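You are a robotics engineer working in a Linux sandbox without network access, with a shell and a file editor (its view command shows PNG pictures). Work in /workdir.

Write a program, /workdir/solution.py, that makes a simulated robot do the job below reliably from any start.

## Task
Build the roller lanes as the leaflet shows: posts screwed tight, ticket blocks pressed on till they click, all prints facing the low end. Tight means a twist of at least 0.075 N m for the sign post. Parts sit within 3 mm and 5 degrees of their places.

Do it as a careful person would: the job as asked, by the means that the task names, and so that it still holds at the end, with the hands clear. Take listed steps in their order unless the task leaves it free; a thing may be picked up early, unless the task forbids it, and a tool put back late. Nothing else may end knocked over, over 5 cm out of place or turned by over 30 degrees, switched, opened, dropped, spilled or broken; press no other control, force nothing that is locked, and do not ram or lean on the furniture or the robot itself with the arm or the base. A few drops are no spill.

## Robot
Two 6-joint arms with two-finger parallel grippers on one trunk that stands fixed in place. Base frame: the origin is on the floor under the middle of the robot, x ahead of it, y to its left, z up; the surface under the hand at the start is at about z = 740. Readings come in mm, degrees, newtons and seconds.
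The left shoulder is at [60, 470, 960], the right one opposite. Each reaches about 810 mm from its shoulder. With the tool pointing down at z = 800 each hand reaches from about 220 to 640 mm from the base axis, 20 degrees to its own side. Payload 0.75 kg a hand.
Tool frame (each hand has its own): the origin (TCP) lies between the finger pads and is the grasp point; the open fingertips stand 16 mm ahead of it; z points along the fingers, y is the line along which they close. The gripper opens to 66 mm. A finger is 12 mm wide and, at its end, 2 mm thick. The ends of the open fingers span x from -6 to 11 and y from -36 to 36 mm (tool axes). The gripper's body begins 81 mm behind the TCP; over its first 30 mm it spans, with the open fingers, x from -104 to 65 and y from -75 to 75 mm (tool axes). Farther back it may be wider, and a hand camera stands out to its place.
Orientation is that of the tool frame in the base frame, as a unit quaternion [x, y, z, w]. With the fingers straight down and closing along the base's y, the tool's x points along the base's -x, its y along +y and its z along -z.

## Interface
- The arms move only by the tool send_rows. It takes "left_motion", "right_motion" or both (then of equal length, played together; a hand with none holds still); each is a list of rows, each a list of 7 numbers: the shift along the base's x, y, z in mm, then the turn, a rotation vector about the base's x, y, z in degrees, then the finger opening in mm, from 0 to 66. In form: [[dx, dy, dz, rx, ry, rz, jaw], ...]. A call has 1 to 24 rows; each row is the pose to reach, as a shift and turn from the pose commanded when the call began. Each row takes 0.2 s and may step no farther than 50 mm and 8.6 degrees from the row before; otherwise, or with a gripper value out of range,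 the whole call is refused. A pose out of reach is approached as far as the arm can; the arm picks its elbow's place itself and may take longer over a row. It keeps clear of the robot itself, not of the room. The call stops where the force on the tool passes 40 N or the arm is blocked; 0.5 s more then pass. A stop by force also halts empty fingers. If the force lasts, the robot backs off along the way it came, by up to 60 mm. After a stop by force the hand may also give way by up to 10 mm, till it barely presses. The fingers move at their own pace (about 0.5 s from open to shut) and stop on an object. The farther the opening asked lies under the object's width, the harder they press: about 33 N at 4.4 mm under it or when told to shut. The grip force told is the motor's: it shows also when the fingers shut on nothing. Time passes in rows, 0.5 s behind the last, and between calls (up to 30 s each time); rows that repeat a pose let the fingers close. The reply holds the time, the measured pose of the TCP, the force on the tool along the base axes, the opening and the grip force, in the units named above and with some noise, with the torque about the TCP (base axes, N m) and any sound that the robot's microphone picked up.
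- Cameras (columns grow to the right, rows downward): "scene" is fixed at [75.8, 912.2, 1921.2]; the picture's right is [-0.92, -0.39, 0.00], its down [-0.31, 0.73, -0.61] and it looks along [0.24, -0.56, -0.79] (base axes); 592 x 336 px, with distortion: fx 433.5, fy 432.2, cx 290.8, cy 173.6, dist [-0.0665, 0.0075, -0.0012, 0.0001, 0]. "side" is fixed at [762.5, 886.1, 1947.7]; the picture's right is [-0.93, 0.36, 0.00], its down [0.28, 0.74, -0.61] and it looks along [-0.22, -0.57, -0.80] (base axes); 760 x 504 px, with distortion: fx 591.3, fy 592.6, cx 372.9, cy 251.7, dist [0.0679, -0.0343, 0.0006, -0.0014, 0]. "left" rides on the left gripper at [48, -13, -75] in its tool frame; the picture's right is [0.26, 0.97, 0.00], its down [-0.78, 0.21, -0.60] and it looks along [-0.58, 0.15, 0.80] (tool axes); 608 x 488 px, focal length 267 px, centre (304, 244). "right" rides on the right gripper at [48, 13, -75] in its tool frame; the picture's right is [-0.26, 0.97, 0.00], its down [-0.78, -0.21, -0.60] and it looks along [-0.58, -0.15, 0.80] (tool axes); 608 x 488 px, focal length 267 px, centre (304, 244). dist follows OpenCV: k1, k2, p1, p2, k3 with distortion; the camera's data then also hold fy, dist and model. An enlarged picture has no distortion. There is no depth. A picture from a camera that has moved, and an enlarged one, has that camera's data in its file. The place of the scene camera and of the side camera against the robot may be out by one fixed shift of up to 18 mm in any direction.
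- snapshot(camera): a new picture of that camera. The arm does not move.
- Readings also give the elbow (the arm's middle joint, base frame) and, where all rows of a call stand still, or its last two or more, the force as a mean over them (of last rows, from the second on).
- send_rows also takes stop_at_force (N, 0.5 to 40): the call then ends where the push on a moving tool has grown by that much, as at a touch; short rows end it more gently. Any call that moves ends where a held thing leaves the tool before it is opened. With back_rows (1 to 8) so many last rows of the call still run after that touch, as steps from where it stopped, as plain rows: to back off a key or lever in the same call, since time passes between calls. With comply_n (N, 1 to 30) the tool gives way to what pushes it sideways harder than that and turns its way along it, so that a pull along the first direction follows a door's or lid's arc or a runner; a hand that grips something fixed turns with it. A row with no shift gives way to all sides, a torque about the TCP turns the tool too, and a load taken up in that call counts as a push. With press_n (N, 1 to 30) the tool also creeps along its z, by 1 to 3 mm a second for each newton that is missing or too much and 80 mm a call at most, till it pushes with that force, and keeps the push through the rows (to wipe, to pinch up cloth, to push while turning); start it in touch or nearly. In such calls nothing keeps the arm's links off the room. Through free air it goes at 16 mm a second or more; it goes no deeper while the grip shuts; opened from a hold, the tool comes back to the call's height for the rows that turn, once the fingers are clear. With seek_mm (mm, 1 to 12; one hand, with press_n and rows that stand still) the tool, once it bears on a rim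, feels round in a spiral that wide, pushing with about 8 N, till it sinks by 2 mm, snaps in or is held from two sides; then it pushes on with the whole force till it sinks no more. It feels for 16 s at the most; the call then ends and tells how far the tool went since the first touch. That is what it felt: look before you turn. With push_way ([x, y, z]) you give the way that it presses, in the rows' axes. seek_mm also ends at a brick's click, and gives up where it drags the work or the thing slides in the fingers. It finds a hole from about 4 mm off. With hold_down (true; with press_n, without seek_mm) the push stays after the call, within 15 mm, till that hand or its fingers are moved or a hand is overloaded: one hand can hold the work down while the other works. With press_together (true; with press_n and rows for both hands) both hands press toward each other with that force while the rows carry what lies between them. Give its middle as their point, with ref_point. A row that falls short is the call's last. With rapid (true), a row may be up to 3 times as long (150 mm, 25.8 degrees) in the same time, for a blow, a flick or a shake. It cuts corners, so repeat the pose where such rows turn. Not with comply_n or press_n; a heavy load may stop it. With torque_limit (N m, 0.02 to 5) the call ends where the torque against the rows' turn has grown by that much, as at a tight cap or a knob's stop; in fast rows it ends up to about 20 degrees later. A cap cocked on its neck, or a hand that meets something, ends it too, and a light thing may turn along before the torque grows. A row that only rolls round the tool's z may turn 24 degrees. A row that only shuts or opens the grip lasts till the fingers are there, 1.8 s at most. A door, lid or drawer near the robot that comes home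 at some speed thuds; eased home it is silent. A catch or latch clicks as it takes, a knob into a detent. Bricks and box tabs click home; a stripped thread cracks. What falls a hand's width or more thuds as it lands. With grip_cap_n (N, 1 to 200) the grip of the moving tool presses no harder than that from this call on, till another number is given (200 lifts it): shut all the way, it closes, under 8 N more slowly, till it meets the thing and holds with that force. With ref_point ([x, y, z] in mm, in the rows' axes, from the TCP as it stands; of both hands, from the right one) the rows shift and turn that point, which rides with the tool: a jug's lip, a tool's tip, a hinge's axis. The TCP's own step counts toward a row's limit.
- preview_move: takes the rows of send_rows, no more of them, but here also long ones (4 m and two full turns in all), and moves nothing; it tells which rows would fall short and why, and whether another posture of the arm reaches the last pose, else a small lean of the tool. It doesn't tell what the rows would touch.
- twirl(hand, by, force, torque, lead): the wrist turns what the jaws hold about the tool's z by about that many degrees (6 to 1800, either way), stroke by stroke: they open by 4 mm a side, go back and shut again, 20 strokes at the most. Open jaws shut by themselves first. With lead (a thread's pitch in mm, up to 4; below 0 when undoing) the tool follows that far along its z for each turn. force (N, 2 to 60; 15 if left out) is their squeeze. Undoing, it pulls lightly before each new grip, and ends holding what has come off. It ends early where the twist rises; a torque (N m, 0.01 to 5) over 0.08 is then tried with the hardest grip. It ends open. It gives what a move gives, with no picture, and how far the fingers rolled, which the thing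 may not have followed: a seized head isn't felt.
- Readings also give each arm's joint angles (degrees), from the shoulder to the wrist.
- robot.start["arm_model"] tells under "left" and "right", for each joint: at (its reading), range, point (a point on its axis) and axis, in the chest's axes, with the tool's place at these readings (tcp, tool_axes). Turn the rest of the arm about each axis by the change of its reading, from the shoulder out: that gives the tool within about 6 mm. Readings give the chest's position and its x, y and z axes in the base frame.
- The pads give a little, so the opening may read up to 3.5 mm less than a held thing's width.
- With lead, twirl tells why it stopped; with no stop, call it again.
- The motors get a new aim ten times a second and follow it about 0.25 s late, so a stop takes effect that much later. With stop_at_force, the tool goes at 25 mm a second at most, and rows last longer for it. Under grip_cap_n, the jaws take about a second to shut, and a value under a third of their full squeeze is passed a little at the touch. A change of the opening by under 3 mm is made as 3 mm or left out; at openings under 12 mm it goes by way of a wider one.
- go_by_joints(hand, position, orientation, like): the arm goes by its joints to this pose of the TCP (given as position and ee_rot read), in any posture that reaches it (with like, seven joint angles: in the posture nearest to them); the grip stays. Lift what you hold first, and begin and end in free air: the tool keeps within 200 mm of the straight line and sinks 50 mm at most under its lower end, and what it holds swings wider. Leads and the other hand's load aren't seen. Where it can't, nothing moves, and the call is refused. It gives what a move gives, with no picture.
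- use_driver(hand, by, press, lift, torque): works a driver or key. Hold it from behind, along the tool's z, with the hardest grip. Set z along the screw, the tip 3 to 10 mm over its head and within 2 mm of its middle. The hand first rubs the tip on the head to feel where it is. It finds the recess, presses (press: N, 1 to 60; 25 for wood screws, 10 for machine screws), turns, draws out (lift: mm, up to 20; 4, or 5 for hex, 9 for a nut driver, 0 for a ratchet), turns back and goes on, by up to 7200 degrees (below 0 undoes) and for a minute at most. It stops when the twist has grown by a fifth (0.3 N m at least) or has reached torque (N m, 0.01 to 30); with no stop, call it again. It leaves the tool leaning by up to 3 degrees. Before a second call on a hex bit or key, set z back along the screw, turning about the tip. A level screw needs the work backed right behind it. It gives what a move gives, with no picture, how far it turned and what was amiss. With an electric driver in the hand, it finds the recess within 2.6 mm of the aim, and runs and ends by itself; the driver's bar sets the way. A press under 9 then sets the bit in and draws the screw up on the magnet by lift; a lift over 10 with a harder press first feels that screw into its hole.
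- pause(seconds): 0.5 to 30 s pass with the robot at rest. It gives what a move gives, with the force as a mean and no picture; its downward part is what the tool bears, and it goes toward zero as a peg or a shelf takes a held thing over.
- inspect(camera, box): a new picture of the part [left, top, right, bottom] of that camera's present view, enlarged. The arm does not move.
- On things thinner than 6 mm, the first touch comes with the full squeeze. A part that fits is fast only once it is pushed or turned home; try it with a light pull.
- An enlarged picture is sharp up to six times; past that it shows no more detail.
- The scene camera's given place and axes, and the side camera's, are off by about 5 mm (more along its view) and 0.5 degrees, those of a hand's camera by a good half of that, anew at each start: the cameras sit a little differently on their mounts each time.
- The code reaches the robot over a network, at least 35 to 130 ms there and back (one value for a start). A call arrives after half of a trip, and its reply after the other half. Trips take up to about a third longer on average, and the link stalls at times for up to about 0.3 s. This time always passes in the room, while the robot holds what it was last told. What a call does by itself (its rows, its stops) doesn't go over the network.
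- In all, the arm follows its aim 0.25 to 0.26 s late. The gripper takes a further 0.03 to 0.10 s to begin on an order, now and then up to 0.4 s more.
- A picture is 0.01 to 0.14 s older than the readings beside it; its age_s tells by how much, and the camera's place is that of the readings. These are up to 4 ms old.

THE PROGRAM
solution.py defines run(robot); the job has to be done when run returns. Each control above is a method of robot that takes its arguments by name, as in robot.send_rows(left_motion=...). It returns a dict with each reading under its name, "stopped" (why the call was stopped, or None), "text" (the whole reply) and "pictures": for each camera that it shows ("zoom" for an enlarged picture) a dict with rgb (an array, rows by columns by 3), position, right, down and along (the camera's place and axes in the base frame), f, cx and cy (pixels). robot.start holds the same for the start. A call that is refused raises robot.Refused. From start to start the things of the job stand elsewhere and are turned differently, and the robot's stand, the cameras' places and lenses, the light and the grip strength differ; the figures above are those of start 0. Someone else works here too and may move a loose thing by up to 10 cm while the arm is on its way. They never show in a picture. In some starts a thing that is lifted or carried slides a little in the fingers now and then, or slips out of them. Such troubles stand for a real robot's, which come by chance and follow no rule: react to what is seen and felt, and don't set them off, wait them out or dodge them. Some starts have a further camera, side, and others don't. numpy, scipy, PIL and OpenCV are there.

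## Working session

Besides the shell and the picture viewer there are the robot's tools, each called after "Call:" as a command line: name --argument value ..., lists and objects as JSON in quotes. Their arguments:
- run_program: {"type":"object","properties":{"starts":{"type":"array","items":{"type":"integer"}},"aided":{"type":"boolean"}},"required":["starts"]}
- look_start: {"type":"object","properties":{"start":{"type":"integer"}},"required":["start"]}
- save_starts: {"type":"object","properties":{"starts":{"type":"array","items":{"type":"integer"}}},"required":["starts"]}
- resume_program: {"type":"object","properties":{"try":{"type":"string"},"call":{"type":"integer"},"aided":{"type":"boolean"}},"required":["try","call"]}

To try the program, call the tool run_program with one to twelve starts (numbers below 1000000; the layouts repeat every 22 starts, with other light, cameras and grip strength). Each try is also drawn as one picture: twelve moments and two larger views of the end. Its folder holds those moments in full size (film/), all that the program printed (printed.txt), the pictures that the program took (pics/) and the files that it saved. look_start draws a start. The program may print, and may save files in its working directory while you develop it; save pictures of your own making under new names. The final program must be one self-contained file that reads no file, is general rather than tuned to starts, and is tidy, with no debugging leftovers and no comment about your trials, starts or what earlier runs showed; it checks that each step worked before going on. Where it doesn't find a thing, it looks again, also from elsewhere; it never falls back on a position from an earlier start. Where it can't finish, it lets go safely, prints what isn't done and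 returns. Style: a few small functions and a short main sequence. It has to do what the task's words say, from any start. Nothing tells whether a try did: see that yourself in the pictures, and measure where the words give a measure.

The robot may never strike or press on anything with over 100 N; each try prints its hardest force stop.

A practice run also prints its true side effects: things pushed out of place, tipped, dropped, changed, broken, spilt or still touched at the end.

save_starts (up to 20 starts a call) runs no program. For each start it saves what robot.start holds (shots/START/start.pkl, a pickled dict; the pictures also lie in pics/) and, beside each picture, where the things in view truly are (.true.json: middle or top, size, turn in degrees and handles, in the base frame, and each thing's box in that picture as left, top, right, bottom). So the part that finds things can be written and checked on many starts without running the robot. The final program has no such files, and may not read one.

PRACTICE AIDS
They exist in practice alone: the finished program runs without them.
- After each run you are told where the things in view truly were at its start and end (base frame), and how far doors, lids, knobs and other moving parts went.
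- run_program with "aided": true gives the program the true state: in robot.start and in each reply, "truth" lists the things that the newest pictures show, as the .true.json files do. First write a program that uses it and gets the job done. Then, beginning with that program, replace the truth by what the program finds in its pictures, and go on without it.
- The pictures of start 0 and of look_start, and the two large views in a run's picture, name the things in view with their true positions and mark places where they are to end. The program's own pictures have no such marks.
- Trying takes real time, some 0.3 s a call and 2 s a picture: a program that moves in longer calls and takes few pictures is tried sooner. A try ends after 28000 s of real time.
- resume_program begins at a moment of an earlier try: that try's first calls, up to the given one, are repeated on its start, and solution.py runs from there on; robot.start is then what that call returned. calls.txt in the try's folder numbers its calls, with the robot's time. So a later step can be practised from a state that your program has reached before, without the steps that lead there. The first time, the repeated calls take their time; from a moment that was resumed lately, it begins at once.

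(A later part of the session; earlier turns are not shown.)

```bash
cd /workdir; cat src/g_world.py src/i_plan.py
```

```text
# ---------------------------------------------------------------- the things on the table

PALM_SPANS = [((-30, 30), (-75, 75), (-111, -78)), ((-28, 28), (-58, 58), (-78, -62)),
              ((-104, -30), (-25, 25), (-135, -81)), ((30, 66), (-32, 32), (-100, -64)),
              ((-42, 42), (-42, 42), (-235, -111))]
PALM = Shape([corners(*spans) for spans in PALM_SPANS])
PALM_POINTS = np.vstack([corners(*(np.linspace(a, b, (b - a) // 26 + 2) for a, b in spans)) for spans in PALM_SPANS])


@lru_cache(maxsize=32)
def hand(opening):
    return fingers(opening) + PALM


def apart(one, here, other, there):
    """About how far two shapes are from each other."""
    into = inverse(here) @ there
    return min(one.distance(carry(into, other.cloud)).min(), other.distance(carry(inverse(into), one.cloud)).min())


def spins(axis, step):
    return np.array([pose(by=axis * degrees) for degrees in range(0, 360, step)])


def pinch(points, axis, width, depth, cost=0.0, rolls=(np.eye(4),), step=10):
    """Grips that close along an axis, from all sides: the tool's pose, the point held, the width and a cost."""
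    first = np.cross(axis, Z if axis[2] == 0 else X)
    frame = pose(by=np.column_stack([first, axis, np.cross(first, axis)]))
    flips = spins(Z, 180) if len(rolls) == 1 else [np.eye(4)]
    return [(roll @ pose(point) @ frame @ flip @ tilt @ pose((-2.5, 0, -depth)), point, width, cost)
            for point in points for roll in rolls for flip in flips for tilt in spins(Y, step)]


class Kind:
    """A sort of thing: its shape, its colours, how it can lie, its way into its seat, its grips and symmetries.

    The way is the height at which it enters, the height under which it is home, and the push that it may need.
    A mark is a patch on a face (its middle and two half sides) that bears a print or a hole (1) or is plain (-1).
    """

    def __init__(self, name, shape, colours, rests=(0 * X,), way=(0, 0, 0), grips=(), same=(np.eye(4),), marks=()):
        self.name, self.shape, self.colours, (self.entry, self.home, self.push) = name, shape, colours.split(), way
        self.same, self.marks, self.unusual = np.array(same), marks, 0.25 * (name == "header")
        self.painted = Shape(shape.solids[1:]) if name == "stop" else shape
        self.middle, self.pivot = ((cloud.min(0) + cloud.max(0)) / 2 for cloud in (shape.cloud, self.painted.cloud))
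        self.rests = [pose(by=by) @ pose(-self.pivot) for by in rests]
        self.rests = [shifted(rest, -carry(rest, shape.cloud)[:, 2].min() * UP) for rest in self.rests]
        self.grips, self.points, self.widths, self.costs = (np.array([grip[k] for grip in grips]) for k in range(4))

    @cached_property
    def likeness(self):
        """For each grip a number that it shares with those that the part's symmetry makes the same."""
        alike = (self.same[:, None] @ self.grips).reshape(len(self.same), -1, 16)
        return (alike @ np.sqrt(np.arange(2, 18))).min(0).round(3)

    def sits(self, place, seat):
        """Whether a part in this pose is true in a seat, if not yet quite down."""
        points = carry(inverse(seat) @ place, self.shape.cloud)
        rise = np.clip((points - self.shape.cloud)[:, 2].mean(), 0, self.home)
        return self.shape.distance(points - rise * Z).max() < 4

    def opening(self, k, play=12):
        return min(self.widths[k] + play, 66)

    @lru_cache(maxsize=None)
    def fits(self, k):
        """Whether the open hand in this grip stays clear of the part itself."""
        return apart(hand(self.opening(k)), self.grips[k], self.shape, np.eye(4)) > 1.5


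ROLLS, SPINS = spins(X, 15), spins(Z, 15)
BLOCK_GRIPS = (pinch([(0, 0, 21)], Y, 18, 6) + pinch([(x, 0, 24) for x in (-18, -9, 0, 9, 18)], Y, 18, 8, 0.4)
               + pinch([(x, 0, 28) for x in (-12, 0, 12)], Y, 18, 10, 1, step=5)
               + pinch([(x, 0, 16) for x in (-18, 0, 18)], Z, 32, 11, 0.2)
               + pinch([(x, y, 16) for x in (-18, 0, 18) for y in (-4, 4)], Z, 32, 11, 0.7)
               + pinch([(x, y, 16) for x in (-24, 24) for y in (-3, 3)], Z, 32, 11, 1.2)
               + pinch([(0, y, 16) for y in (-3, 3)], X, 60, 11, 2))
RAIL_HEIGHTS = (-86, 55.5), (-36, 35), (12, 40), (60, 45), (96, 46.5)
BLOCK_RESTS = [0 * X, 90 * X, 90 * Y, 180 * X, -90 * X, -90 * Y]
BLOCK_MARKS = [((0, -9, 16), 24 * X, 12 * Z, 1), ((0, 9, 16), 12 * Z, 24 * X, -1),
               ((0, 0, 0), 5 * Y, 9 * X, 1), ((0, 0, 32), 9 * X, 5 * Y, -1)]
KINDS = {kind.name: kind for kind in (
    Kind("deck", DECK, "dark grey"),
    Kind("mat", TRAY, "blue white"),
    Kind("holder", HOLDER, "blue grey dark red"),
    Kind("post", POST, "pale grey dark", [90 * X], (11.5, 7.5, 7), same=SPINS,
         grips=pinch([(0, 0, 70)], Y, 15, 6, 0, SPINS) + pinch([(0, 0, 92), (0, 0, 44)], Y, 15, 6, 0.3, SPINS)
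         + pinch([(0, 0, 25)], Y, 15, 6, 1, SPINS) + pinch([(0, 0, z) for z in (15, 50, 85)], Y, 15, 12, 1.5, SPINS, 15)),
    Kind("rail", RAIL, "pale grey dark", [90 * Y, -90 * Y], (11, 2.5, 8),
         grips=pinch([(0, 12, 27), (0, -36, 22)], X, 16, 5) + pinch([(0, 60, 32), (0, -78, 42)], X, 16, 5, 0.8)
         + sum((pinch([(0, y, top / 2)], Z, top, 10, 1 + abs(y) / 80) for y, top in RAIL_HEIGHTS), [])),
    Kind("roller", ROLLER, "white", way=(24.5, 9, 0), same=np.concatenate([ROLLS, ROLLS @ flat(0, 0, 0, 180)]),
         grips=pinch([(0, 0, 0)], Y, 22, 9.5, 0, ROLLS) + pinch([(0, 0, 0)], Y, 22, 13, 0.5, ROLLS)
         + pinch([(-22, 0, 0), (22, 0, 0)], Y, 22, 13, 0.8, ROLLS)
         + pinch([(-34, 0, 0), (34, 0, 0)], Y, 22, 13, 2, ROLLS)),
    Kind("stop", STOP, "red", [90 * X], (50.5, 6, 0), same=spins(Z, 180),
         grips=pinch([(0, 0, 42)], Y, 9, 7) + pinch([(-24, 0, 42), (24, 0, 42)], Y, 9, 7, 0.8)
         + pinch([(-30, 0, 30), (0, 0, 30), (30, 0, 30)], Z, 60, 14, 1)),
    Kind("yellow block", BLOCK, "yellow", BLOCK_RESTS, (12, 5, 6), BLOCK_GRIPS, marks=BLOCK_MARKS),
    Kind("orange block", BLOCK, "orange", BLOCK_RESTS, (12, 5, 6), BLOCK_GRIPS, marks=BLOCK_MARKS),
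    Kind("header", HEADER, "navy", [0 * X, 90 * X, -122 * X], (19, 8, 0),
         marks=[((0, -14, 25), 75 * X, 12 * Z, 1), ((0, -10, 28), 9 * Z, 75 * X, -1)],
         grips=pinch([(0, -12, 34)], Y, 4, 4) + pinch([(-35, -12, 34), (35, -12, 34)], Y, 4, 4, 0.5)
         + pinch([(-70, -12, 34), (70, -12, 34)], Y, 4, 4, 1.2)
         + pinch([(x, -11, 25) for x in (-40, 0, 40)], Z, 50, 5, 1)
         + pinch([(x, -8, 25) for x in (-40, 0, 40)], Z, 50, 10, 2.5)
         + pinch([(x, -12, 43) for x in (-50, 0, 50)], Y, 4, 6, 1.5)
         + pinch([(x, 2, 7) for x in (-75, -30, 0, 30, 75)], Z, 14, 9, 2.5)))}


class Thing:
    """A part or a fixture; one that sits in a fixture or a hand has its pose given in that one's frame."""

    def __init__(self, kind, local, fixture=None, stray=False):
        self.kind, self.shape, self.local, self.fixture = kind, kind.shape, local, fixture
        self.examined, self.stray, self.fast, self.grip = not kind.marks, stray, False, None

    @property
    def place(self):
        return self.fixture.place @ self.local if self.fixture else self.local

    @property
    def middle(self):
        return carry(self.place, self.kind.middle)


CORNER, CELL, SIZE = np.array([100.0, -850.0]), 2.0, np.array([425, 850])
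GRID = np.dstack([*np.meshgrid(*(CORNER[k] + CELL * np.arange(SIZE[k]) for k in (0, 1))), np.zeros(SIZE[::-1])])


def cells(points):
    return np.rint((points[..., :2] - CORNER) / CELL).clip(0, SIZE - 1).astype(np.int32)


def under(image, points):
    return image[tuple(cells(points).T[::-1])].T


def grown(image, by):
    return cv2.dilate(image, cv2.getStructuringElement(cv2.MORPH_ELLIPSE, (2 * round(by / CELL) + 1,) * 2))


def heights(things, ground=TABLE):
    result = np.full(SIZE[::-1], ground, np.float32)
    solids = [carry(thing.place, solid) for thing in things for solid in thing.shape.solids]
    for solid in sorted(solids, key=lambda s: s[:, 2].max()):
        cv2.fillConvexPoly(result, cv2.convexHull(cells(solid)), solid[:, 2].max())
    return result


class Relief:
    """The heights of things over the table and the shapes in the air, for a quick test of where a hand may be."""
    give = 8

    def __init__(self, things, ground, aloft=()):
        tops = heights(things, ground)
        self.tops, self.aloft = {margin: grown(tops, margin) for margin in (0, 2, 4, 10)}, aloft

    def room(self, points, margin=10):
        """How far some points keep above all that is there, or within a margin beside them."""
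        above = points[:, 2] - under(self.tops[margin], points)
        beside = [shape.distance(carry(inverse(at), points)).min() for shape, at in self.aloft]
        return min([above.min(initial=np.inf), *beside])

    def admits(self, tool, opening, least=0.5, margin=2):
        return (self.room(carry(tool, fingers(opening).cloud), margin) > least
                and self.room(carry(tool, PALM_POINTS), 10 if margin else 4) > 5)


class Nook(Relief):
    """The true shapes round a part, for a slow test that finds room for the hand where a small gap has to do."""
    give = 4

    def __init__(self, things, ground, part, gap):
        near = [thing for thing in things if apart(thing.shape, thing.place, part.shape, part.place) < 200]
        super().__init__([], ground, [(thing.shape, thing.place) for thing in near])
        ridges = np.vstack([carry(thing.place, thing.shape.cloud) for thing in things])
        self.ridges = ridges[(ridges[:, 2] > part.middle[2] - 5) & (length(ridges - part.middle) < 260)]
        self.rough, self.gap = Relief(things, ground), gap

    def admits(self, tool, opening, least=0.5, margin=0):
        tips = carry(tool, fingers(opening).cloud)
        return (self.rough.room(tips, 0) > -25 and self.rough.room(carry(tool, PALM_POINTS), 0) > 0
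                and PALM.distance(ridges := carry(inverse(tool), self.ridges)).min(initial=99) > self.gap + 2.5
                and fingers(opening).distance(ridges).min(initial=99) > self.gap and self.room(tips, 0) > least)


# ---------------------------------------------------------------- planning

Grip = namedtuple("Grip", "arm k nudge opening")
DEAR = 7.0
NUDGES = np.array(list(itertools.product((0, -15, 15, -30, 30, -45, 45),
                                         (0, -8, 8, -20, 20, -32, 32, -44, 44, -54, 54))))


def strain(arm, tools, lift=0.0):
    """What tool poses cost an arm: leaning, the ends of its range and mishaps count; out of reach is endless."""
    lean, costs = angle(tools[..., :3, 2], -UP), np.full(tools.shape[:-2], np.inf)
    near = (lean < 75) & (arm.stretch(tools) < REACH)
    if near.any():
        spare = np.minimum(arm.spare(tools[near]), arm.spare(pose(lift * UP) @ tools[near]) + 3)
        far = (arm.stretch(tools[near]) - 560).clip(0)
        costs[near] = np.where(spare > 3, (lean[near] / 40) ** 2 + (far / 40) ** 2 + 6 / spare.clip(1), np.inf)
    for mishap in arm.mishaps:
        off = abs(tools - mishap)[..., :3, :]
        costs += 0.4 * (DEAR - costs).clip(0) * (length(off[..., 3]) < 90) * (off[..., :3].max((-2, -1)) < 0.3)
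    return costs


def cheapest(costs, limit=DEAR):
    """The indices of an array's entries under a limit, the least first."""
    under = np.argwhere(costs < limit)
    return [tuple(index) for index in under[np.argsort(costs[costs < limit], kind="stable")]]


def raised(arm, tool, by):
    """A pose higher up, drawn in toward the shoulder as far as the reach needs it."""
    tool = shifted(tool, by * UP)
    inward = unit((arm.shoulder - tool[:3, 3]) * [1, 1, 0])
    while arm.stretch(tool) > REACH - 2 and length((arm.shoulder - tool[:3, 3])[:2]) > 200:
        tool = shifted(tool, 2 * inward)
    return tool


def askew(kind, place, k, nudge):
    """The tool poses of some grips, turned about the point held: round the upright, and rolled across the jaws."""
    tools, points = place @ kind.grips[k], carry(place, kind.points[k])
    tools[..., :3, 3] -= points
    tools[..., :3, :] = turn(nudge[0] * UP) @ turn(nudge[1] * unit(np.cross(tools[..., :3, 1], UP))) @ tools[..., :3, :]
    tools[..., :3, 3] += points
    return tools


class Takes:
    """The ways for an arm to take a part. A loose part may be met askew, as the closing fingers swing it into line."""

    def __init__(self, arm, thing, relief, nudged):
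        self.arm, self.thing, self.relief = arm, thing, relief
        kind, place = thing.kind, thing.place
        self.nudges = NUDGES if nudged and not thing.fixture else NUDGES[:1]
        self.costs = np.full((len(self.nudges), len(kind.grips)), np.inf)
        axes = place[2, :3] @ kind.grips[:, :3, :3]
        ks = np.flatnonzero((axes[:, 2] < -0.2) & (abs(axes[:, 1]) < 0.6))
        for costs, nudge in zip(self.costs, self.nudges):
            costs[ks] = strain(arm, askew(kind, place, ks, nudge), 10) + kind.costs[ks] + length(nudge) / 20

    def grip(self, n, k):
        """This way as a grip, or None where the hand has no room."""
        kind, place, nudge = self.thing.kind, self.thing.place, self.nudges[n]
        tool, slant = askew(kind, place, k, nudge), 0.6 * abs(nudge[0]) + 0.4 * abs(nudge[1]) * (kind.name != "roller")
        for play, least in ((12, -2.5), (5, -3)) if n else ((12, 0.5),):
            opening = kind.opening(k, play + round(slant))
            if (self.relief.admits(tool, opening, least) and self.relief.admits(backed(tool, 20), opening)
                    and kind.fits(k) and (not n or self.swings(tool, opening, k, nudge))):
                return Grip(self.arm, k, nudge, opening)

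    def swings(self, tool, opening, k, nudge):
        """Whether the fingers get round the part as it lies, and it has room to swing into line."""
        kind, place = self.thing.kind, self.thing.place
        swung = carry(askew(kind, place, k, nudge * [1, 0]) @ inverse(kind.grips[k]), kind.shape.cloud)
        return (self.relief.room(swung[swung[:, 2] > TABLE + 12], 2) > -self.relief.give
                and apart(hand(opening), tool, kind.shape, place) > 1.4)


class Sets:
    """What it costs an arm to set a part down, in each grip, at the best of some places."""

    def __init__(self, arm, kind, places, relief):
        self.arm, self.kind, self.places, self.relief = arm, kind, places, relief
        self.costs = strain(arm, places[:, None] @ kind.grips, kind.entry + 15) + kind.costs
        self.least, self.tried = self.costs.min(0, initial=np.inf), set()

    def cost(self, k):
        while (n := self.costs[:, k].argmin(), k) not in self.tried and self.costs[n, k] < DEAR:
            self.tried.add((n, k))
            tool, opening = self.places[n] @ self.kind.grips[k], self.kind.opening(k, 7)
            free = self.relief.admits(tool, opening) and self.kind.fits(k)
            self.costs[n, k] += 0.7 * (not self.relief.admits(tool, opening, 3, 4)) if free else np.inf
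        self.least[k] = self.costs[n, k] if self.costs[n, k] < DEAR else np.inf
        return self.least[k]


class Relay:
    """What it costs an arm to hand a part on to the arm that sets it down, in each grip."""

    def __init__(self, arm, onward):
        self.arm, self.kind, self.onward, self.relief = arm, onward.kind, onward, onward.relief
        self.least, self.known = self.kind.costs + onward.least.min() + 2.5, {}

    def cost(self, k):
        kind = self.kind
        if kind.likeness[k] not in self.known and len(self.known) < 100 and kind.fits(k):
            cost, _, _ = meeting(self.arm, inverse(kind.grips[k]), kind.widths[k], self.onward, 3, 7)
            self.known[kind.likeness[k]] = cost + 2
        return self.known.get(kind.likeness[k], np.inf)


@lru_cache(maxsize=2)
def offers(arm):
    """Tool poses in which an arm can hold a part out to the other one, and their costs."""
    tools = np.array([pointing((x, arm.sign * 15, 985), heading, lean, -arm.sign * toward) for x in (330, 400)
                      for heading in range(0, 360, 20) for lean in (15, 35, 55, 72) for toward in range(0, 181, 30)])
    spare = np.minimum(arm.spare(tools), arm.spare(tools @ pose((0, 0, -60))))
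    return tools[spare > 8], 6 / spare[spare > 8]


def meeting(giver, hold, width, onward, tries=15, clear=5):
    """The best way to pass a held part to the other hand: its cost, the giver's pose and the taker's grip."""
    taker, kind, (tools, costs), best = onward.arm, onward.kind, offers(giver), (np.inf, None, None)
    takings = hold @ kind.grips
    splay = angle(takings[:, :3, 2], Z)
    elsewhere = length(carry(hold, kind.points) - (2.5, 0, 8)) > 2 * clear
    awkward = np.where(elsewhere & (splay > 55), ((splay - 100) / 60) ** 2, np.inf)
    for k, in cheapest(awkward + onward.least, 2 * DEAR)[:600]:
        if awkward[k] + onward.least[k] > best[0] or not tries:
            break
        room = apart(hand(round(width)), np.eye(4), hand(kind.opening(k)), takings[k])
        if room > clear and apart(hand(round(width)), np.eye(4), hand(66), backed(takings[k], 55)) > clear + 2:
            spare = np.minimum(taker.spare(tools @ takings[k]), taker.spare(tools @ backed(takings[k], 70)))
            gap = giver.sign * (tools @ [0, 0, -HAND, 1] - tools @ takings[k] @ [0, 0, -HAND, 1])[:, 1]
            total = np.where((spare > 8) & (gap > 170), costs + 6 / spare.clip(1) + 60 / gap.clip(1), np.inf)
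            total += awkward[k]
            free = (n for n, in cheapest(total) if onward.relief.admits(tools[n], width, 30)
                    and onward.relief.admits(tools[n] @ takings[k], 66, 30))
            n = next(free, None)
            cost = np.inf if n is None else total[n] + onward.cost(k) + max(7 - room, 0)
            tries -= cost < np.inf
            if cost < best[0]:
                best = cost, tools[n], k
    return best


def plan(take, onward, limit):
    """The cost and the grip of the cheapest way under a limit to take a part and pass it on, or set it down."""
    best, floor = (limit, None), take.costs + onward.least
    for n, k in cheapest(floor, limit):
        if floor[n, k] > best[0] - 0.3:
            break
        grip = take.grip(n, k) if take.costs[n, k] + onward.least[k] < best[0] else None
        if grip and take.costs[n, k] + onward.cost(k) < best[0]:
            best = take.costs[n, k] + onward.cost(k), grip
    return best


def tiptoe(point, heading, lean, toward):
    """A tool pose that has the lowest corner of the shut finger tips at a point, and that corner."""
    tool, tips = pointing(point, heading, lean, toward), corners((-4, 10), (-2, 2), [17])
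    tip = np.average(tips, 0, np.exp(-2 * tips @ tool[2, :3]))
    return tool @ pose(-tip), tip


def pokes(arms, point, push=0 * X):
    """The ways to touch a point with the shut finger tips and go on by a push, the easiest first: arm, tool and tip."""
    ways = itertools.product(range(0, 360, 30), range(0, 61, 10), range(0, 360, 20))
    tools, tips = map(np.array, zip(*(tiptoe(point, *way) for way in ways)))
    costs = [np.maximum(strain(arm, tools, 20), strain(arm, pose(push) @ tools)) for arm in arms]
    return [(arms[side], tools[n], tips[n]) for side, n in cheapest(np.array(costs))]


def shoves(thing, tops):
    """Starting points and pushes that bring a part out from among other things, the most useful first."""
    cloud, found = carry(thing.place, thing.shape.cloud), []
    walls, steps = [grown(tops, margin) for margin in (0, 24)], np.arange(0, 71, 5)[:, None, None]
    for way in turn(np.arange(0, 360, 10)[:, None] * UP) @ X:
        hit, hemmed = ((under(wall, cloud + steps * way) > cloud[:, 2] + 5).mean(1) for wall in walls)
        run = np.cumprod(hit < hit[0] + 0.04).sum() - 1
        ahead, aside = (cloud - thing.middle) @ way, abs((cloud - thing.middle) @ np.cross(way, UP))
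        rear = (aside < 16) & (ahead < ahead[aside < 16].min(initial=0) + 8)
        if run > 4 and rear.any():
            start = cloud[rear].mean(0) - 14 * way
            start[2] = max(cloud[rear, 2].max() - 14, under(walls[0], start + steps[:run + 3] * way).max() + 4)
            found += [(hemmed[run] - run / 100, start, (5 * run + 8) * way)] * int(start[2] < cloud[rear, 2].max() - 4)
    return [way[1:] for way in sorted(found, key=lambda way: way[0])]


def travel(arm, goal, relief, points):
    """Swings an arm to a pose so that some points of the tool pass over or round whatever is in between."""
    ends = np.array([arm.tool, goal])
    rooms = {margin: [relief.room(carry(tool, points), margin) for tool in ends] for margin in relief.tops}

    def clear(tool, climb, most, *margins):
        rise = climb * length((ends - tool)[:, :3, 3]) - 4
        return all(relief.room(carry(tool, points), margin) > min(most, *(rooms[margin] + rise)) for margin in margins)

    cares = (0.5, 28, 10, 2), (0.2, 28, 10, 2), (0.5, 28, 10), (0.5, 28, 4), (0, 28, 10), (0, 8, 10), (0, 8, 4)
    asides = [(0, up) for up in range(0, 300, 50)] + [(90, 0), (90, 90)]
    detours = sorted(itertools.product(asides, repeat=2), key=np.sum)
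    for care, detour in itertools.product(cares, detours):
        marks = [raised(arm, backed(tool, by), up) for tool, (by, up) in zip(ends, detour) if by or up]
        joints = arm.joints(np.array([arm.tool, *marks, goal]))
        path = np.vstack([np.linspace(a, b, 8 + int(abs(b - a).max() / 3)) for a, b in zip(joints, joints[1:])])
        if all(arm.spare(mark) > 0 for mark in marks) and all(clear(arm.forward(q), *care) for q in path):
            if care != cares[0]: say("  low way", care)
            return arm.swing(*marks, goal)
    raise Trouble("no free way for the %s hand" % arm.side)
```

```bash
cd /workdir; cat src/k_skills.py src/m_main.py
```

```text
# ---------------------------------------------------------------- handling

BETWEEN = (152, 70, 456, 314)
ASIDES = (0, 0), (0, 0), (1.4, 0), (-1.4, 0), (2.6, 0), (-2.6, 0), (0.7, 2), (-0.7, -2)


def withdraw(arm):
    arm.line(backed(arm.tool, 20), pace=6)
    arm.line(raised(arm, arm.tool, 50))


def close_on(arm, tool, opening, width, name, askance=0, settle=False):
    """Moves in along the fingers and shuts them on something of a known width; they may settle lower half way."""
    arm.grip(opening)
    arm.line(backed(tool, 16), pace=15)
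    arm.approach(backed(tool, 12), within=0.8, tries=4, way=tool[:3, 2])
    arm.advance(backed(tool, 12), tool, 5)
    say("  at grip", arm.miss(tool))
    if length(arm.miss(tool)) > 7:
        raise Trouble("something is in the way to the %s" % name)
    with suppress(Trouble):
        if settle:
            arm.grip(width + 3)
            arm.press(-2 * UP)
            say("  settled", arm.miss(tool), arm.width)
        arm.grip(0)
    state(arm, "  shut")
    if not max(width - 4, 1.2) < arm.width < width + (2.5 + askance / 3) * (name != "roller"):
        raise Trouble("the fingers missed the %s" % name)


def pick(bench, thing, grip):
    """Looks at a part, takes it and lifts it. A grip from aslant goes down till a finger touches the table."""
    arm, kind, relief, holder = grip.arm, thing.kind, bench.relief(), thing.fixture
    over = backed(askew(kind, thing.place, grip.k, grip.nudge), 55)
    up = next(up for up in range(0, 200, 15) if relief.admits(raised(arm, over, up), 66, 8))
    bench.park(bench.other(arm))
    arm.grip(66)
    bench.go(arm, raised(arm, over, up))
    if holder:
        place = sight_fixture(bench, snap(arm), holder) @ thing.local
    else:
        place = thing.local = sight_part([snap(arm)], thing, bench.hiders(thing.middle, thing))
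    tool = askew(kind, place, grip.k, grip.nudge)
    if up and not holder:
        arm.grip(grip.opening)
        arm.line(raised(arm, backed(tool, 16), up + 25))
    room = bench.relief(thing).room(carry(tool, fingers(grip.opening).cloud), 0)
    low = grip.nudge[1] != 0 and room < 6
    bench.forget(thing)
    close_on(arm, shifted(tool, -np.clip(room + 1, 0, 3) * low * UP), grip.opening, kind.widths[grip.k], kind.name,
             length(grip.nudge), low and kind.shape in (ROLLER, POST) and abs(tool[2, 1]) > 0.3)
    bench.things.append(thing)
    thing.fixture, thing.grip, thing.stray = arm, kind.grips[grip.k], False
    thing.local = inverse(thing.grip) if grip.nudge.any() else inverse(arm.tool) @ place
    arm.line(raised(arm, arm.tool, 24), pace=4)
    state(arm, "  lifted")
    arm.line(raised(arm, arm.tool, 40))
    if grip.nudge.any():
        sight_held(bench, [snap(arm)], thing)


def hand_over(bench, thing, offer, k, taker):
    giver, kind = thing.fixture, thing.kind
    bench.park(taker)
    bench.go(giver, offer)
    sight_held(bench, [snap(giver)], thing)
    taker.grip(66)
    bench.go(taker, backed(thing.place @ kind.grips[k], 55))
    place = sight_part([snap(taker)], thing, [(hand(round(giver.width)), giver.tool)], (4, 4, 4, 1.5, 1.5, 1.5))
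    close_on(taker, place @ kind.grips[k], kind.opening(k), kind.widths[k], kind.name)
    thing.local, thing.fixture, thing.grip = inverse(taker.tool) @ place, taker, kind.grips[k]
    giver.grip(min(giver.width + 16, 66))
    giver.line(backed(giver.tool, 60), pace=10)
    state(taker, "  has it")
    bench.park(giver)


def best_place(arm, thing, places, relief):
    """Of some places for a held part, the one that suits the hand best, and its cost."""
    tools = places @ inverse(thing.local)
    costs, opening = strain(arm, tools, thing.kind.entry + 15), min(round(arm.width) + 6, 66)
    for margin, least, toll in ((2, 0.5, 0), (0, -1.5, 2)):
        for n, in cheapest(costs, DEAR + 2):
            if relief.admits(tools[n], opening, least, margin):
                return places[n], costs[n] + toll
    return None, np.inf


def lower(arm, tool, point, height, push=0, play=np.inf):
    """Comes in line over a pose and goes down in stages till the hand is held up; gives the height that is left."""
    arm.line(shifted(tool, (height + 9) * UP))
    arm.approach(shifted(tool, height * UP), point)
    say("  over", arm.miss(shifted(tool, height * UP), point), turn_of(tool @ inverse(arm.tool)))
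    if length(arm.miss(tool, point)[:2]) > play:
        return height
    stages = np.linspace(height, -3, int(height / 7) + 2)
    for above, below in zip(stages, stages[1:]):
        arm.advance(shifted(tool, above * UP), shifted(tool, below * UP), 3)
        say("    stage %.1f" % below, arm.miss(shifted(tool, below * UP), point), arm.force)
        if -arm.miss(tool, point)[2] > below + (4 if arm.force[2] > 5 else 9):
            break
    if push:
        arm.press(-push * UP, point)
    state(arm, "  lowered %s" % arm.miss(tool, point))
    return -arm.miss(tool, point)[2]


def press_till_click(arm, tool, point, most):
    """Presses down harder and harder till there is a click, as long as the hand keeps near its pose."""
    with suppress(Trouble):
        for force in range(9, most + 1, 3):
            if not arm.snapped and length(arm.miss(tool, point)) < 4.5:
                arm.press(-force * UP, point)
                state(arm, "  press %d %s" % (force, arm.miss(tool, point)))


def stands_beside(arm, post, place):
    """Whether a held post has come down beside its stud."""
    fit = fit_held([snap(arm, BETWEEN), snap(arm)], post.shape.at(post.local), arm.tool)
    say("  foot %.2f" % fit.share, (fit.place @ post.local - place)[:3, 3])
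    return fit.share > DOUBTFUL and length((fit.place @ post.local - place)[:2, 3]) > 7.5


def insert(bench, thing, seat, aside):
    """Carries a held part over its seat on the deck, lowers it and lets go; gives whether it went in."""
    arm, kind, deck, relief = thing.fixture, thing.kind, bench.one("deck"), bench.relief()
    bench.go(arm, raised(arm, deck.place @ seat @ inverse(thing.local), kind.entry + 25))
    views = [snap(arm, BETWEEN), snap(arm)]
    sight_held(bench, views, thing)
    place = sight_fixture(bench, views[1], deck) @ pose((*aside, 0)) @ seat
    if best_place(arm, thing, place[None], relief)[0] is None:
        return False
    tool, arm.snapped = place @ inverse(thing.local), False
    left = lower(arm, tool, thing.local[:3, 3], kind.entry + 6, kind.push, 3.3)
    if not (-7 < left < kind.home or arm.snapped) or kind.shape is POST and stands_beside(arm, thing, place):
        show([snap(arm)], [])
        arm.relax()
        arm.line(shifted(tool, (kind.entry + 12) * UP), pace=5)
        return False
    if kind.shape is BLOCK:
        press_till_click(arm, tool, thing.local[:3, 3], 18)
    thing.local, thing.fixture = seat, deck
    let_go(arm, relief)
    thing.fast = arm.snapped
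    check_seat(bench, arm, thing)
    return True


def check_seat(bench, arm, thing):
    view = snap(arm)
    seat = sight_fixture(bench, view, thing.fixture) @ thing.local
    hiders = [(bench.whole(thing.fixture, thing), seat @ inverse(thing.local))]
    fit = Fit([view], thing.shape, seat, (1, 1, 4, 2, 2, 2), (8, 5, 3, 2, 2), hiders)
    say("  seat", thing.kind.name, "%.2f" % fit.share, fit.count, step_of(inverse(seat) @ fit.place))
    show([view], [(thing.shape, fit.place)], hiders)
    off = abs(step_of(inverse(seat) @ fit.place))
    if fit.share > 0.7 and off[5] > 4 and not thing.fast:
        take_off(bench, thing, fit.place)
    if (fit.share < 0.45 or (off > (2.5, 2.5, 8.5, 4.5, 4.5, 4.5)).any()) and not thing.fast:
        bench.forget(thing)
        raise Trouble("the %s doesn't sit well" % thing.kind.name)


def take_off(bench, thing, place):
    """Takes a part off the deck that has gone on badly, for a fresh start."""
    thing.local, thing.fixture, thing.stray = place, None, True
    move_aside(bench, thing)
    raise Trouble("the %s went on badly" % thing.kind.name)


def let_go(arm, relief):
    openings = [min(round(arm.width) + play, 66) for play in (14, 11, 8)]
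    arm.relax()
    arm.grip(next((opening for opening in openings if relief.admits(arm.tool, opening, -1)), openings[-1]))
    withdraw(arm)


def free_spots(bench, thing, arm, avoid=0):
    """Flat poses on the table, near an arm, that leave a part well away from all else."""
    near_deck = grown(heights(bench.all("deck")), 50) > TABLE
    taken = (heights(bench.lying(thing), bench.ground) > TABLE) | (bench.table == 0) | (avoid > 0) | near_deck
    room = CELL * cv2.distanceTransform(np.uint8(~taken), cv2.DIST_L2, 5)
    spots = GRID[::10, ::10][room[::10, ::10] > length(thing.shape.cloud - thing.kind.middle).max() + 20]
    costs = abs(length((spots - arm.shoulder)[:, :2]) - 400) + length((spots - thing.middle)[:, :2]) / 4
    places = [flat(*spot[:2], TABLE, yaw) for spot in spots[np.argsort(costs)[:12]] for yaw in range(0, 360, 45)]
    return np.reshape(places, (-1, 4, 4))


def lay_down(bench, thing, place):
    arm, relief = thing.fixture, bench.relief()
    bench.go(arm, raised(arm, place @ inverse(thing.local), 35))
    with suppress(Trouble):
        sight_held(bench, [snap(arm)], thing)
    lower(arm, place @ inverse(thing.local), thing.local[:3, 3], 8)
    thing.local, thing.fixture = shifted(place, (thing.place - place)[:3, 3] * [1, 1, 0]), None
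    let_go(arm, relief)


def get_rid_of(bench, thing):
    """Lays a held part on the table in any way that the grip allows, or lets go of it as low as the hand gets."""
    spots = free_spots(bench, thing, thing.fixture)[:, None, None]
    for rests, height in itertools.product((thing.kind.rests, [np.eye(4)]), (0, 3, 6, 12, 24, 36, 48)):
        places = (spots @ np.array(rests)[:, None] @ thing.kind.same).reshape(-1, 4, 4)
        place, _ = best_place(thing.fixture, thing, pose(height * UP) @ places, bench.relief())
        if place is not None:
            return lay_down(bench, thing, place)
    raise Trouble("no room to lay the %s down" % thing.kind.name)


def shove(bench, thing):
    """Pushes a part that can't be taken toward the open, with the shut finger tips; gives whether there was a way."""
    relief, around = bench.relief(), bench.relief(thing)
    inland = 1 - grown(1 - bench.table, 40)
    ways = ((arm, tool, tip, push) for start, push in shoves(thing, around.tops[0])
            if under(inland, thing.middle + push) for arm, tool, tip in pokes(bench.arms, start, push))
    for arm, tool, tip, push in ways:
        if relief.admits(tool, 0) and all(around.admits(shifted(tool, share * push), 0) for share in (0.3, 0.6, 1)):
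            say("shove", arm.side, carry(tool, tip), push)
            bench.park(bench.other(arm))
            arm.grip(0)
            bench.go(arm, raised(arm, tool, 45))
            bench.forget(thing)
            if lower(arm, shifted(tool, 3 * UP), tip, 18) < 3:
                arm.advance(tool, shifted(tool, push), 4)
                state(arm, "  shoved %s" % arm.miss(shifted(tool, push)))
            arm.relax()
            withdraw(arm)
            return True
    return False


def in_the_way(bench, thing):
    """The loose part that lies most in the way of the nearer hand."""
    front = thing.middle + 60 * unit((bench.nearer(thing).shoulder - thing.middle) * [1, 1, 0])
    gaps = {other: length(carry(other.place, other.shape.cloud) - front).min() for other in bench.loose()}
    return min((other for other in gaps if other is not thing and gaps[other] < 150), key=gaps.get, default=None)


def move_aside(bench, thing, ways=None, avoid=0, others=2):
    """Takes a part and lays it down elsewhere, if need be after some others; gives whether that could be done.

    It comes to lie in one of some ways, or else as it lies now.
    """
    rest = inverse(flat(*thing.middle[:2], carry(thing.place, thing.shape.cloud)[:, 2].min())) @ thing.place
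    spots = np.vstack([free_spots(bench, thing, arm, avoid) for arm in bench.arms])
    places = np.vstack([spots @ way for way in ways or (thing.kind.rests if thing.stray else [rest])])
    sets = [Sets(arm, thing.kind, places, bench.relief(thing)) for arm in bench.arms]
    _, grip = choose(bench, [thing], sets)
    if not grip and others and (other := in_the_way(bench, thing)) and move_aside(bench, other, None, avoid, 0):
        return move_aside(bench, thing, ways, avoid, others - 1)
    for gap in (3.5, 1) if ways or thing.stray else ():
        grip = grip or choose(bench, [thing], sets, gap)[1]
    if grip:
        pick(bench, thing, grip)
        lay_down(bench, thing, ready(bench, thing, sets))
    return bool(grip)


def choose(bench, things, sets, gap=None):
    """The part that is easiest to bring to a place and its first grip, if there is one with ample room or this gap."""
    ways, best = [sets], (2 * DEAR, things[0], None)
    reliefs = {thing: Nook(bench.lying(thing), bench.ground, thing, gap) if gap else bench.relief(thing)
               for thing in things}
    for _ in range(2):
        ways.append([Relay(arm, onward) for arm, onward in zip(bench.arms, ways[-1][::-1])])
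    for nudged, hops, enough in ((0, 0, 1.2), (0, 1, 3.5), (1, 0, 4), (1, 1, 6), (0, 2, 9), (1, 2, 12)):
        for thing, onward in itertools.product(things, ways[hops]):
            if best[0] > enough:
                cost, grip = plan(Takes(onward.arm, thing, reliefs[thing], nudged), onward, best[0])
                best = (cost, thing, grip) if grip else best
    if best[2]: say("plan", best[1].kind.name, best[1].middle, "%.1f" % best[0], best[2].arm.side, best[2].nudge, step_of(best[1].kind.grips[best[2].k]))
    return best[1:]


def ready(bench, thing, sets):
    """Passes a held part between the hands till one can set it down well; gives the place for that."""
    for passes in range(4):
        arm = thing.fixture
        place, cost = best_place(arm, thing, sets[0].places, sets[0].relief)
        own, other = sets[::arm.sign]
        ways = (meeting(arm, thing.local, arm.width, onward) for onward in (other, Relay(other.arm, own)))
        way = next((way for way in ways if way[0] + 2 < cost), None) if cost > 3.5 and passes < 3 else None
        if not way:
            break
        say("hand over", cost, way[0], step_of(way[1]), step_of(thing.kind.grips[way[2]]))
        hand_over(bench, thing, *way[1:], other.arm)
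    if place is None:
        get_rid_of(bench, thing)
        raise Trouble("the %s can't be set down in this grip" % thing.kind.name)
    say("insert", arm.side, "%.1f" % cost)
    return place


def install(bench, kind, seat):
    """Brings a part of a kind into a seat on the deck, by way of the other hand if need be."""
    deck = bench.one("deck")
    base = inverse(deck.place)
    things = [thing for thing in bench.all(kind.name) if thing.fixture is not deck]
    if not things:
        raise Trouble("no %s is to be found" % kind.name)
    strays = [thing for thing in things if thing.stray]
    strays = sorted(strays, key=lambda stray: length(carry(base, stray.middle) - seat[:3, 3]))[:1]
    sets = [Sets(arm, kind, deck.place @ seat @ kind.same, bench.relief(*strays)) for arm in bench.arms]
    thing = next((thing for thing in things if thing.fixture in bench.arms), None)
    if not thing:
        for unread in (thing for thing in things if not thing.examined):
            examine(bench, unread)
        thing, grip = choose(bench, strays or things, sets)
        if not grip and strays and len(things) > 1 and not bench.by_deck(thing):
            bench.forget(thing)
            return install(bench, kind, seat)
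        if not grip:
            moved = move_aside(bench, thing, kind.rests[:1]) or shove(bench, thing)
            raise Trouble("the %s lay badly" % kind.name if moved else "the %s is out of reach" % kind.name)
        pick(bench, thing, grip)
    for aside in ASIDES:
        if insert(bench, thing, base @ ready(bench, thing, sets), aside):
            return
    raise Trouble("the %s doesn't go in" % kind.name)


# ---------------------------------------------------------------- the job

ATTEMPTS = 16


def stand_back(bench):
    """Frees both hands from whatever they were doing; only a part from the holder that is needed next stays held."""
    for arm in sorted(bench.arms, key=lambda arm: bool(bench.held(arm))):
        with suppress(Trouble):
            arm.mishaps.append(arm.tool)
            arm.relax()
            if bench.held(arm) and arm.width < 1.2:
                bench.forget(bench.held(arm))
            if bench.held(arm):
                arm.line(raised(arm, arm.tool, 40), pace=6)
            elif length(arm.miss(arm.home)) > 30:
                arm.grip(min(arm.width + 12, 66) if arm.jaw == 0 else arm.jaw)
                withdraw(arm)
    for arm in bench.arms:
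        thing = bench.held(arm)
        needed = thing and thing.kind.name in SEATS["holder"] and thing.kind is undone(bench)[0][0]
        if thing and not (needed and bench.troubles < 2):
            get_rid_of(bench, thing)
        bench.park(arm)
        arm.grip(0 if bench.held(arm) else 66)


def look_over(bench):
    """Finds out anew where everything is; the first time the arms are calibrated as well."""
    if bench.things:
        stand_back(bench)
    else:
        for arm in bench.arms:
            snap(arm)
            arm.swing(arm.home)
    views = overview(bench)
    for arm in bench.arms:
        balance(arm, views)
    if not bench.things:
        learn_arms(bench, views)
    find_missing(bench, views, take_stock(bench, views))
    checkpoint(bench, "stock")


def undone(bench):
    """The steps of the leaflet that are still open: the kind of part, its seat and the part if it is in there."""
    return [(kind, seat, part) for kind, seat, part in bench.seats(bench.one("deck"))
            if not part or (kind.name in FASTENINGS and not part.fast)]


def check_unit(bench):
    """Looks at the unit from all sides; a loose part that isn't true in its seat counts as lost."""
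    deck = bench.one("deck")
    views = aligned(bench, look_round(bench, deck.middle))
    parts = [part for _, _, part in bench.seats(deck) if part and not part.fast]
    for part in parts:
        hiders = [(bench.whole(deck, part), deck.place)]
        fit = Fit(views, part.shape, part.place, (3, 3, 3, 4, 4, 4), (8, 5, 3, 2, 2), hiders)
        say("  check", part.kind.name, "%.2f" % fit.share, fit.count, step_of(inverse(part.place) @ fit.place))
        if fit.share < 0.55 or not part.kind.sits(fit.place, part.place):
            bench.forget(part)
    show(views[::4], [(bench.whole(deck), deck.place)])
    if names := [part.kind.name for part in parts if part not in bench.things]:
        raise Trouble("the %s doesn't sit well" % names[0])


def build(bench):
    if undone(bench) and not any(map(bench.held, bench.arms)):
        make_room(bench, undone(bench)[0][0])
        checkpoint(bench, "deck")
    while steps := undone(bench):
        kind, seat, part = steps[0]
        if part:
            FASTENINGS[kind.name](bench, part)
        else:
            install(bench, kind, seat)
        if part and not part.fast:
            raise Trouble("the %s isn't fast" % kind.name)
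        if kind.shape in (STOP, HEADER):
            check_unit(bench)
        bench.troubles = 0
        checkpoint(bench, kind.name)
    for arm in bench.arms:
        bench.park(arm)


def give_up(bench):
    """Lays down what is held, takes the hands away and tells what is left to do."""
    with suppress(Exception):
        stand_back(bench)
    steps = undone(bench) if bench.all("deck") else []
    words = [("fasten " if part else "set ") + kind.name for kind, _, part in steps]
    print("Not done:", ", ".join(words) or ("taking the hands away" if bench.all("deck") else "the whole job"))


def run(robot):
    bench = Bench(robot)
    for _ in range(ATTEMPTS):
        try:
            look_over(bench)
            return build(bench)
        except Exception as trouble:
            print("Trouble:", trouble)
            bench.troubles += 1
        if bench.troubles == len(HEADINGS):
            break
    give_up(bench)
```

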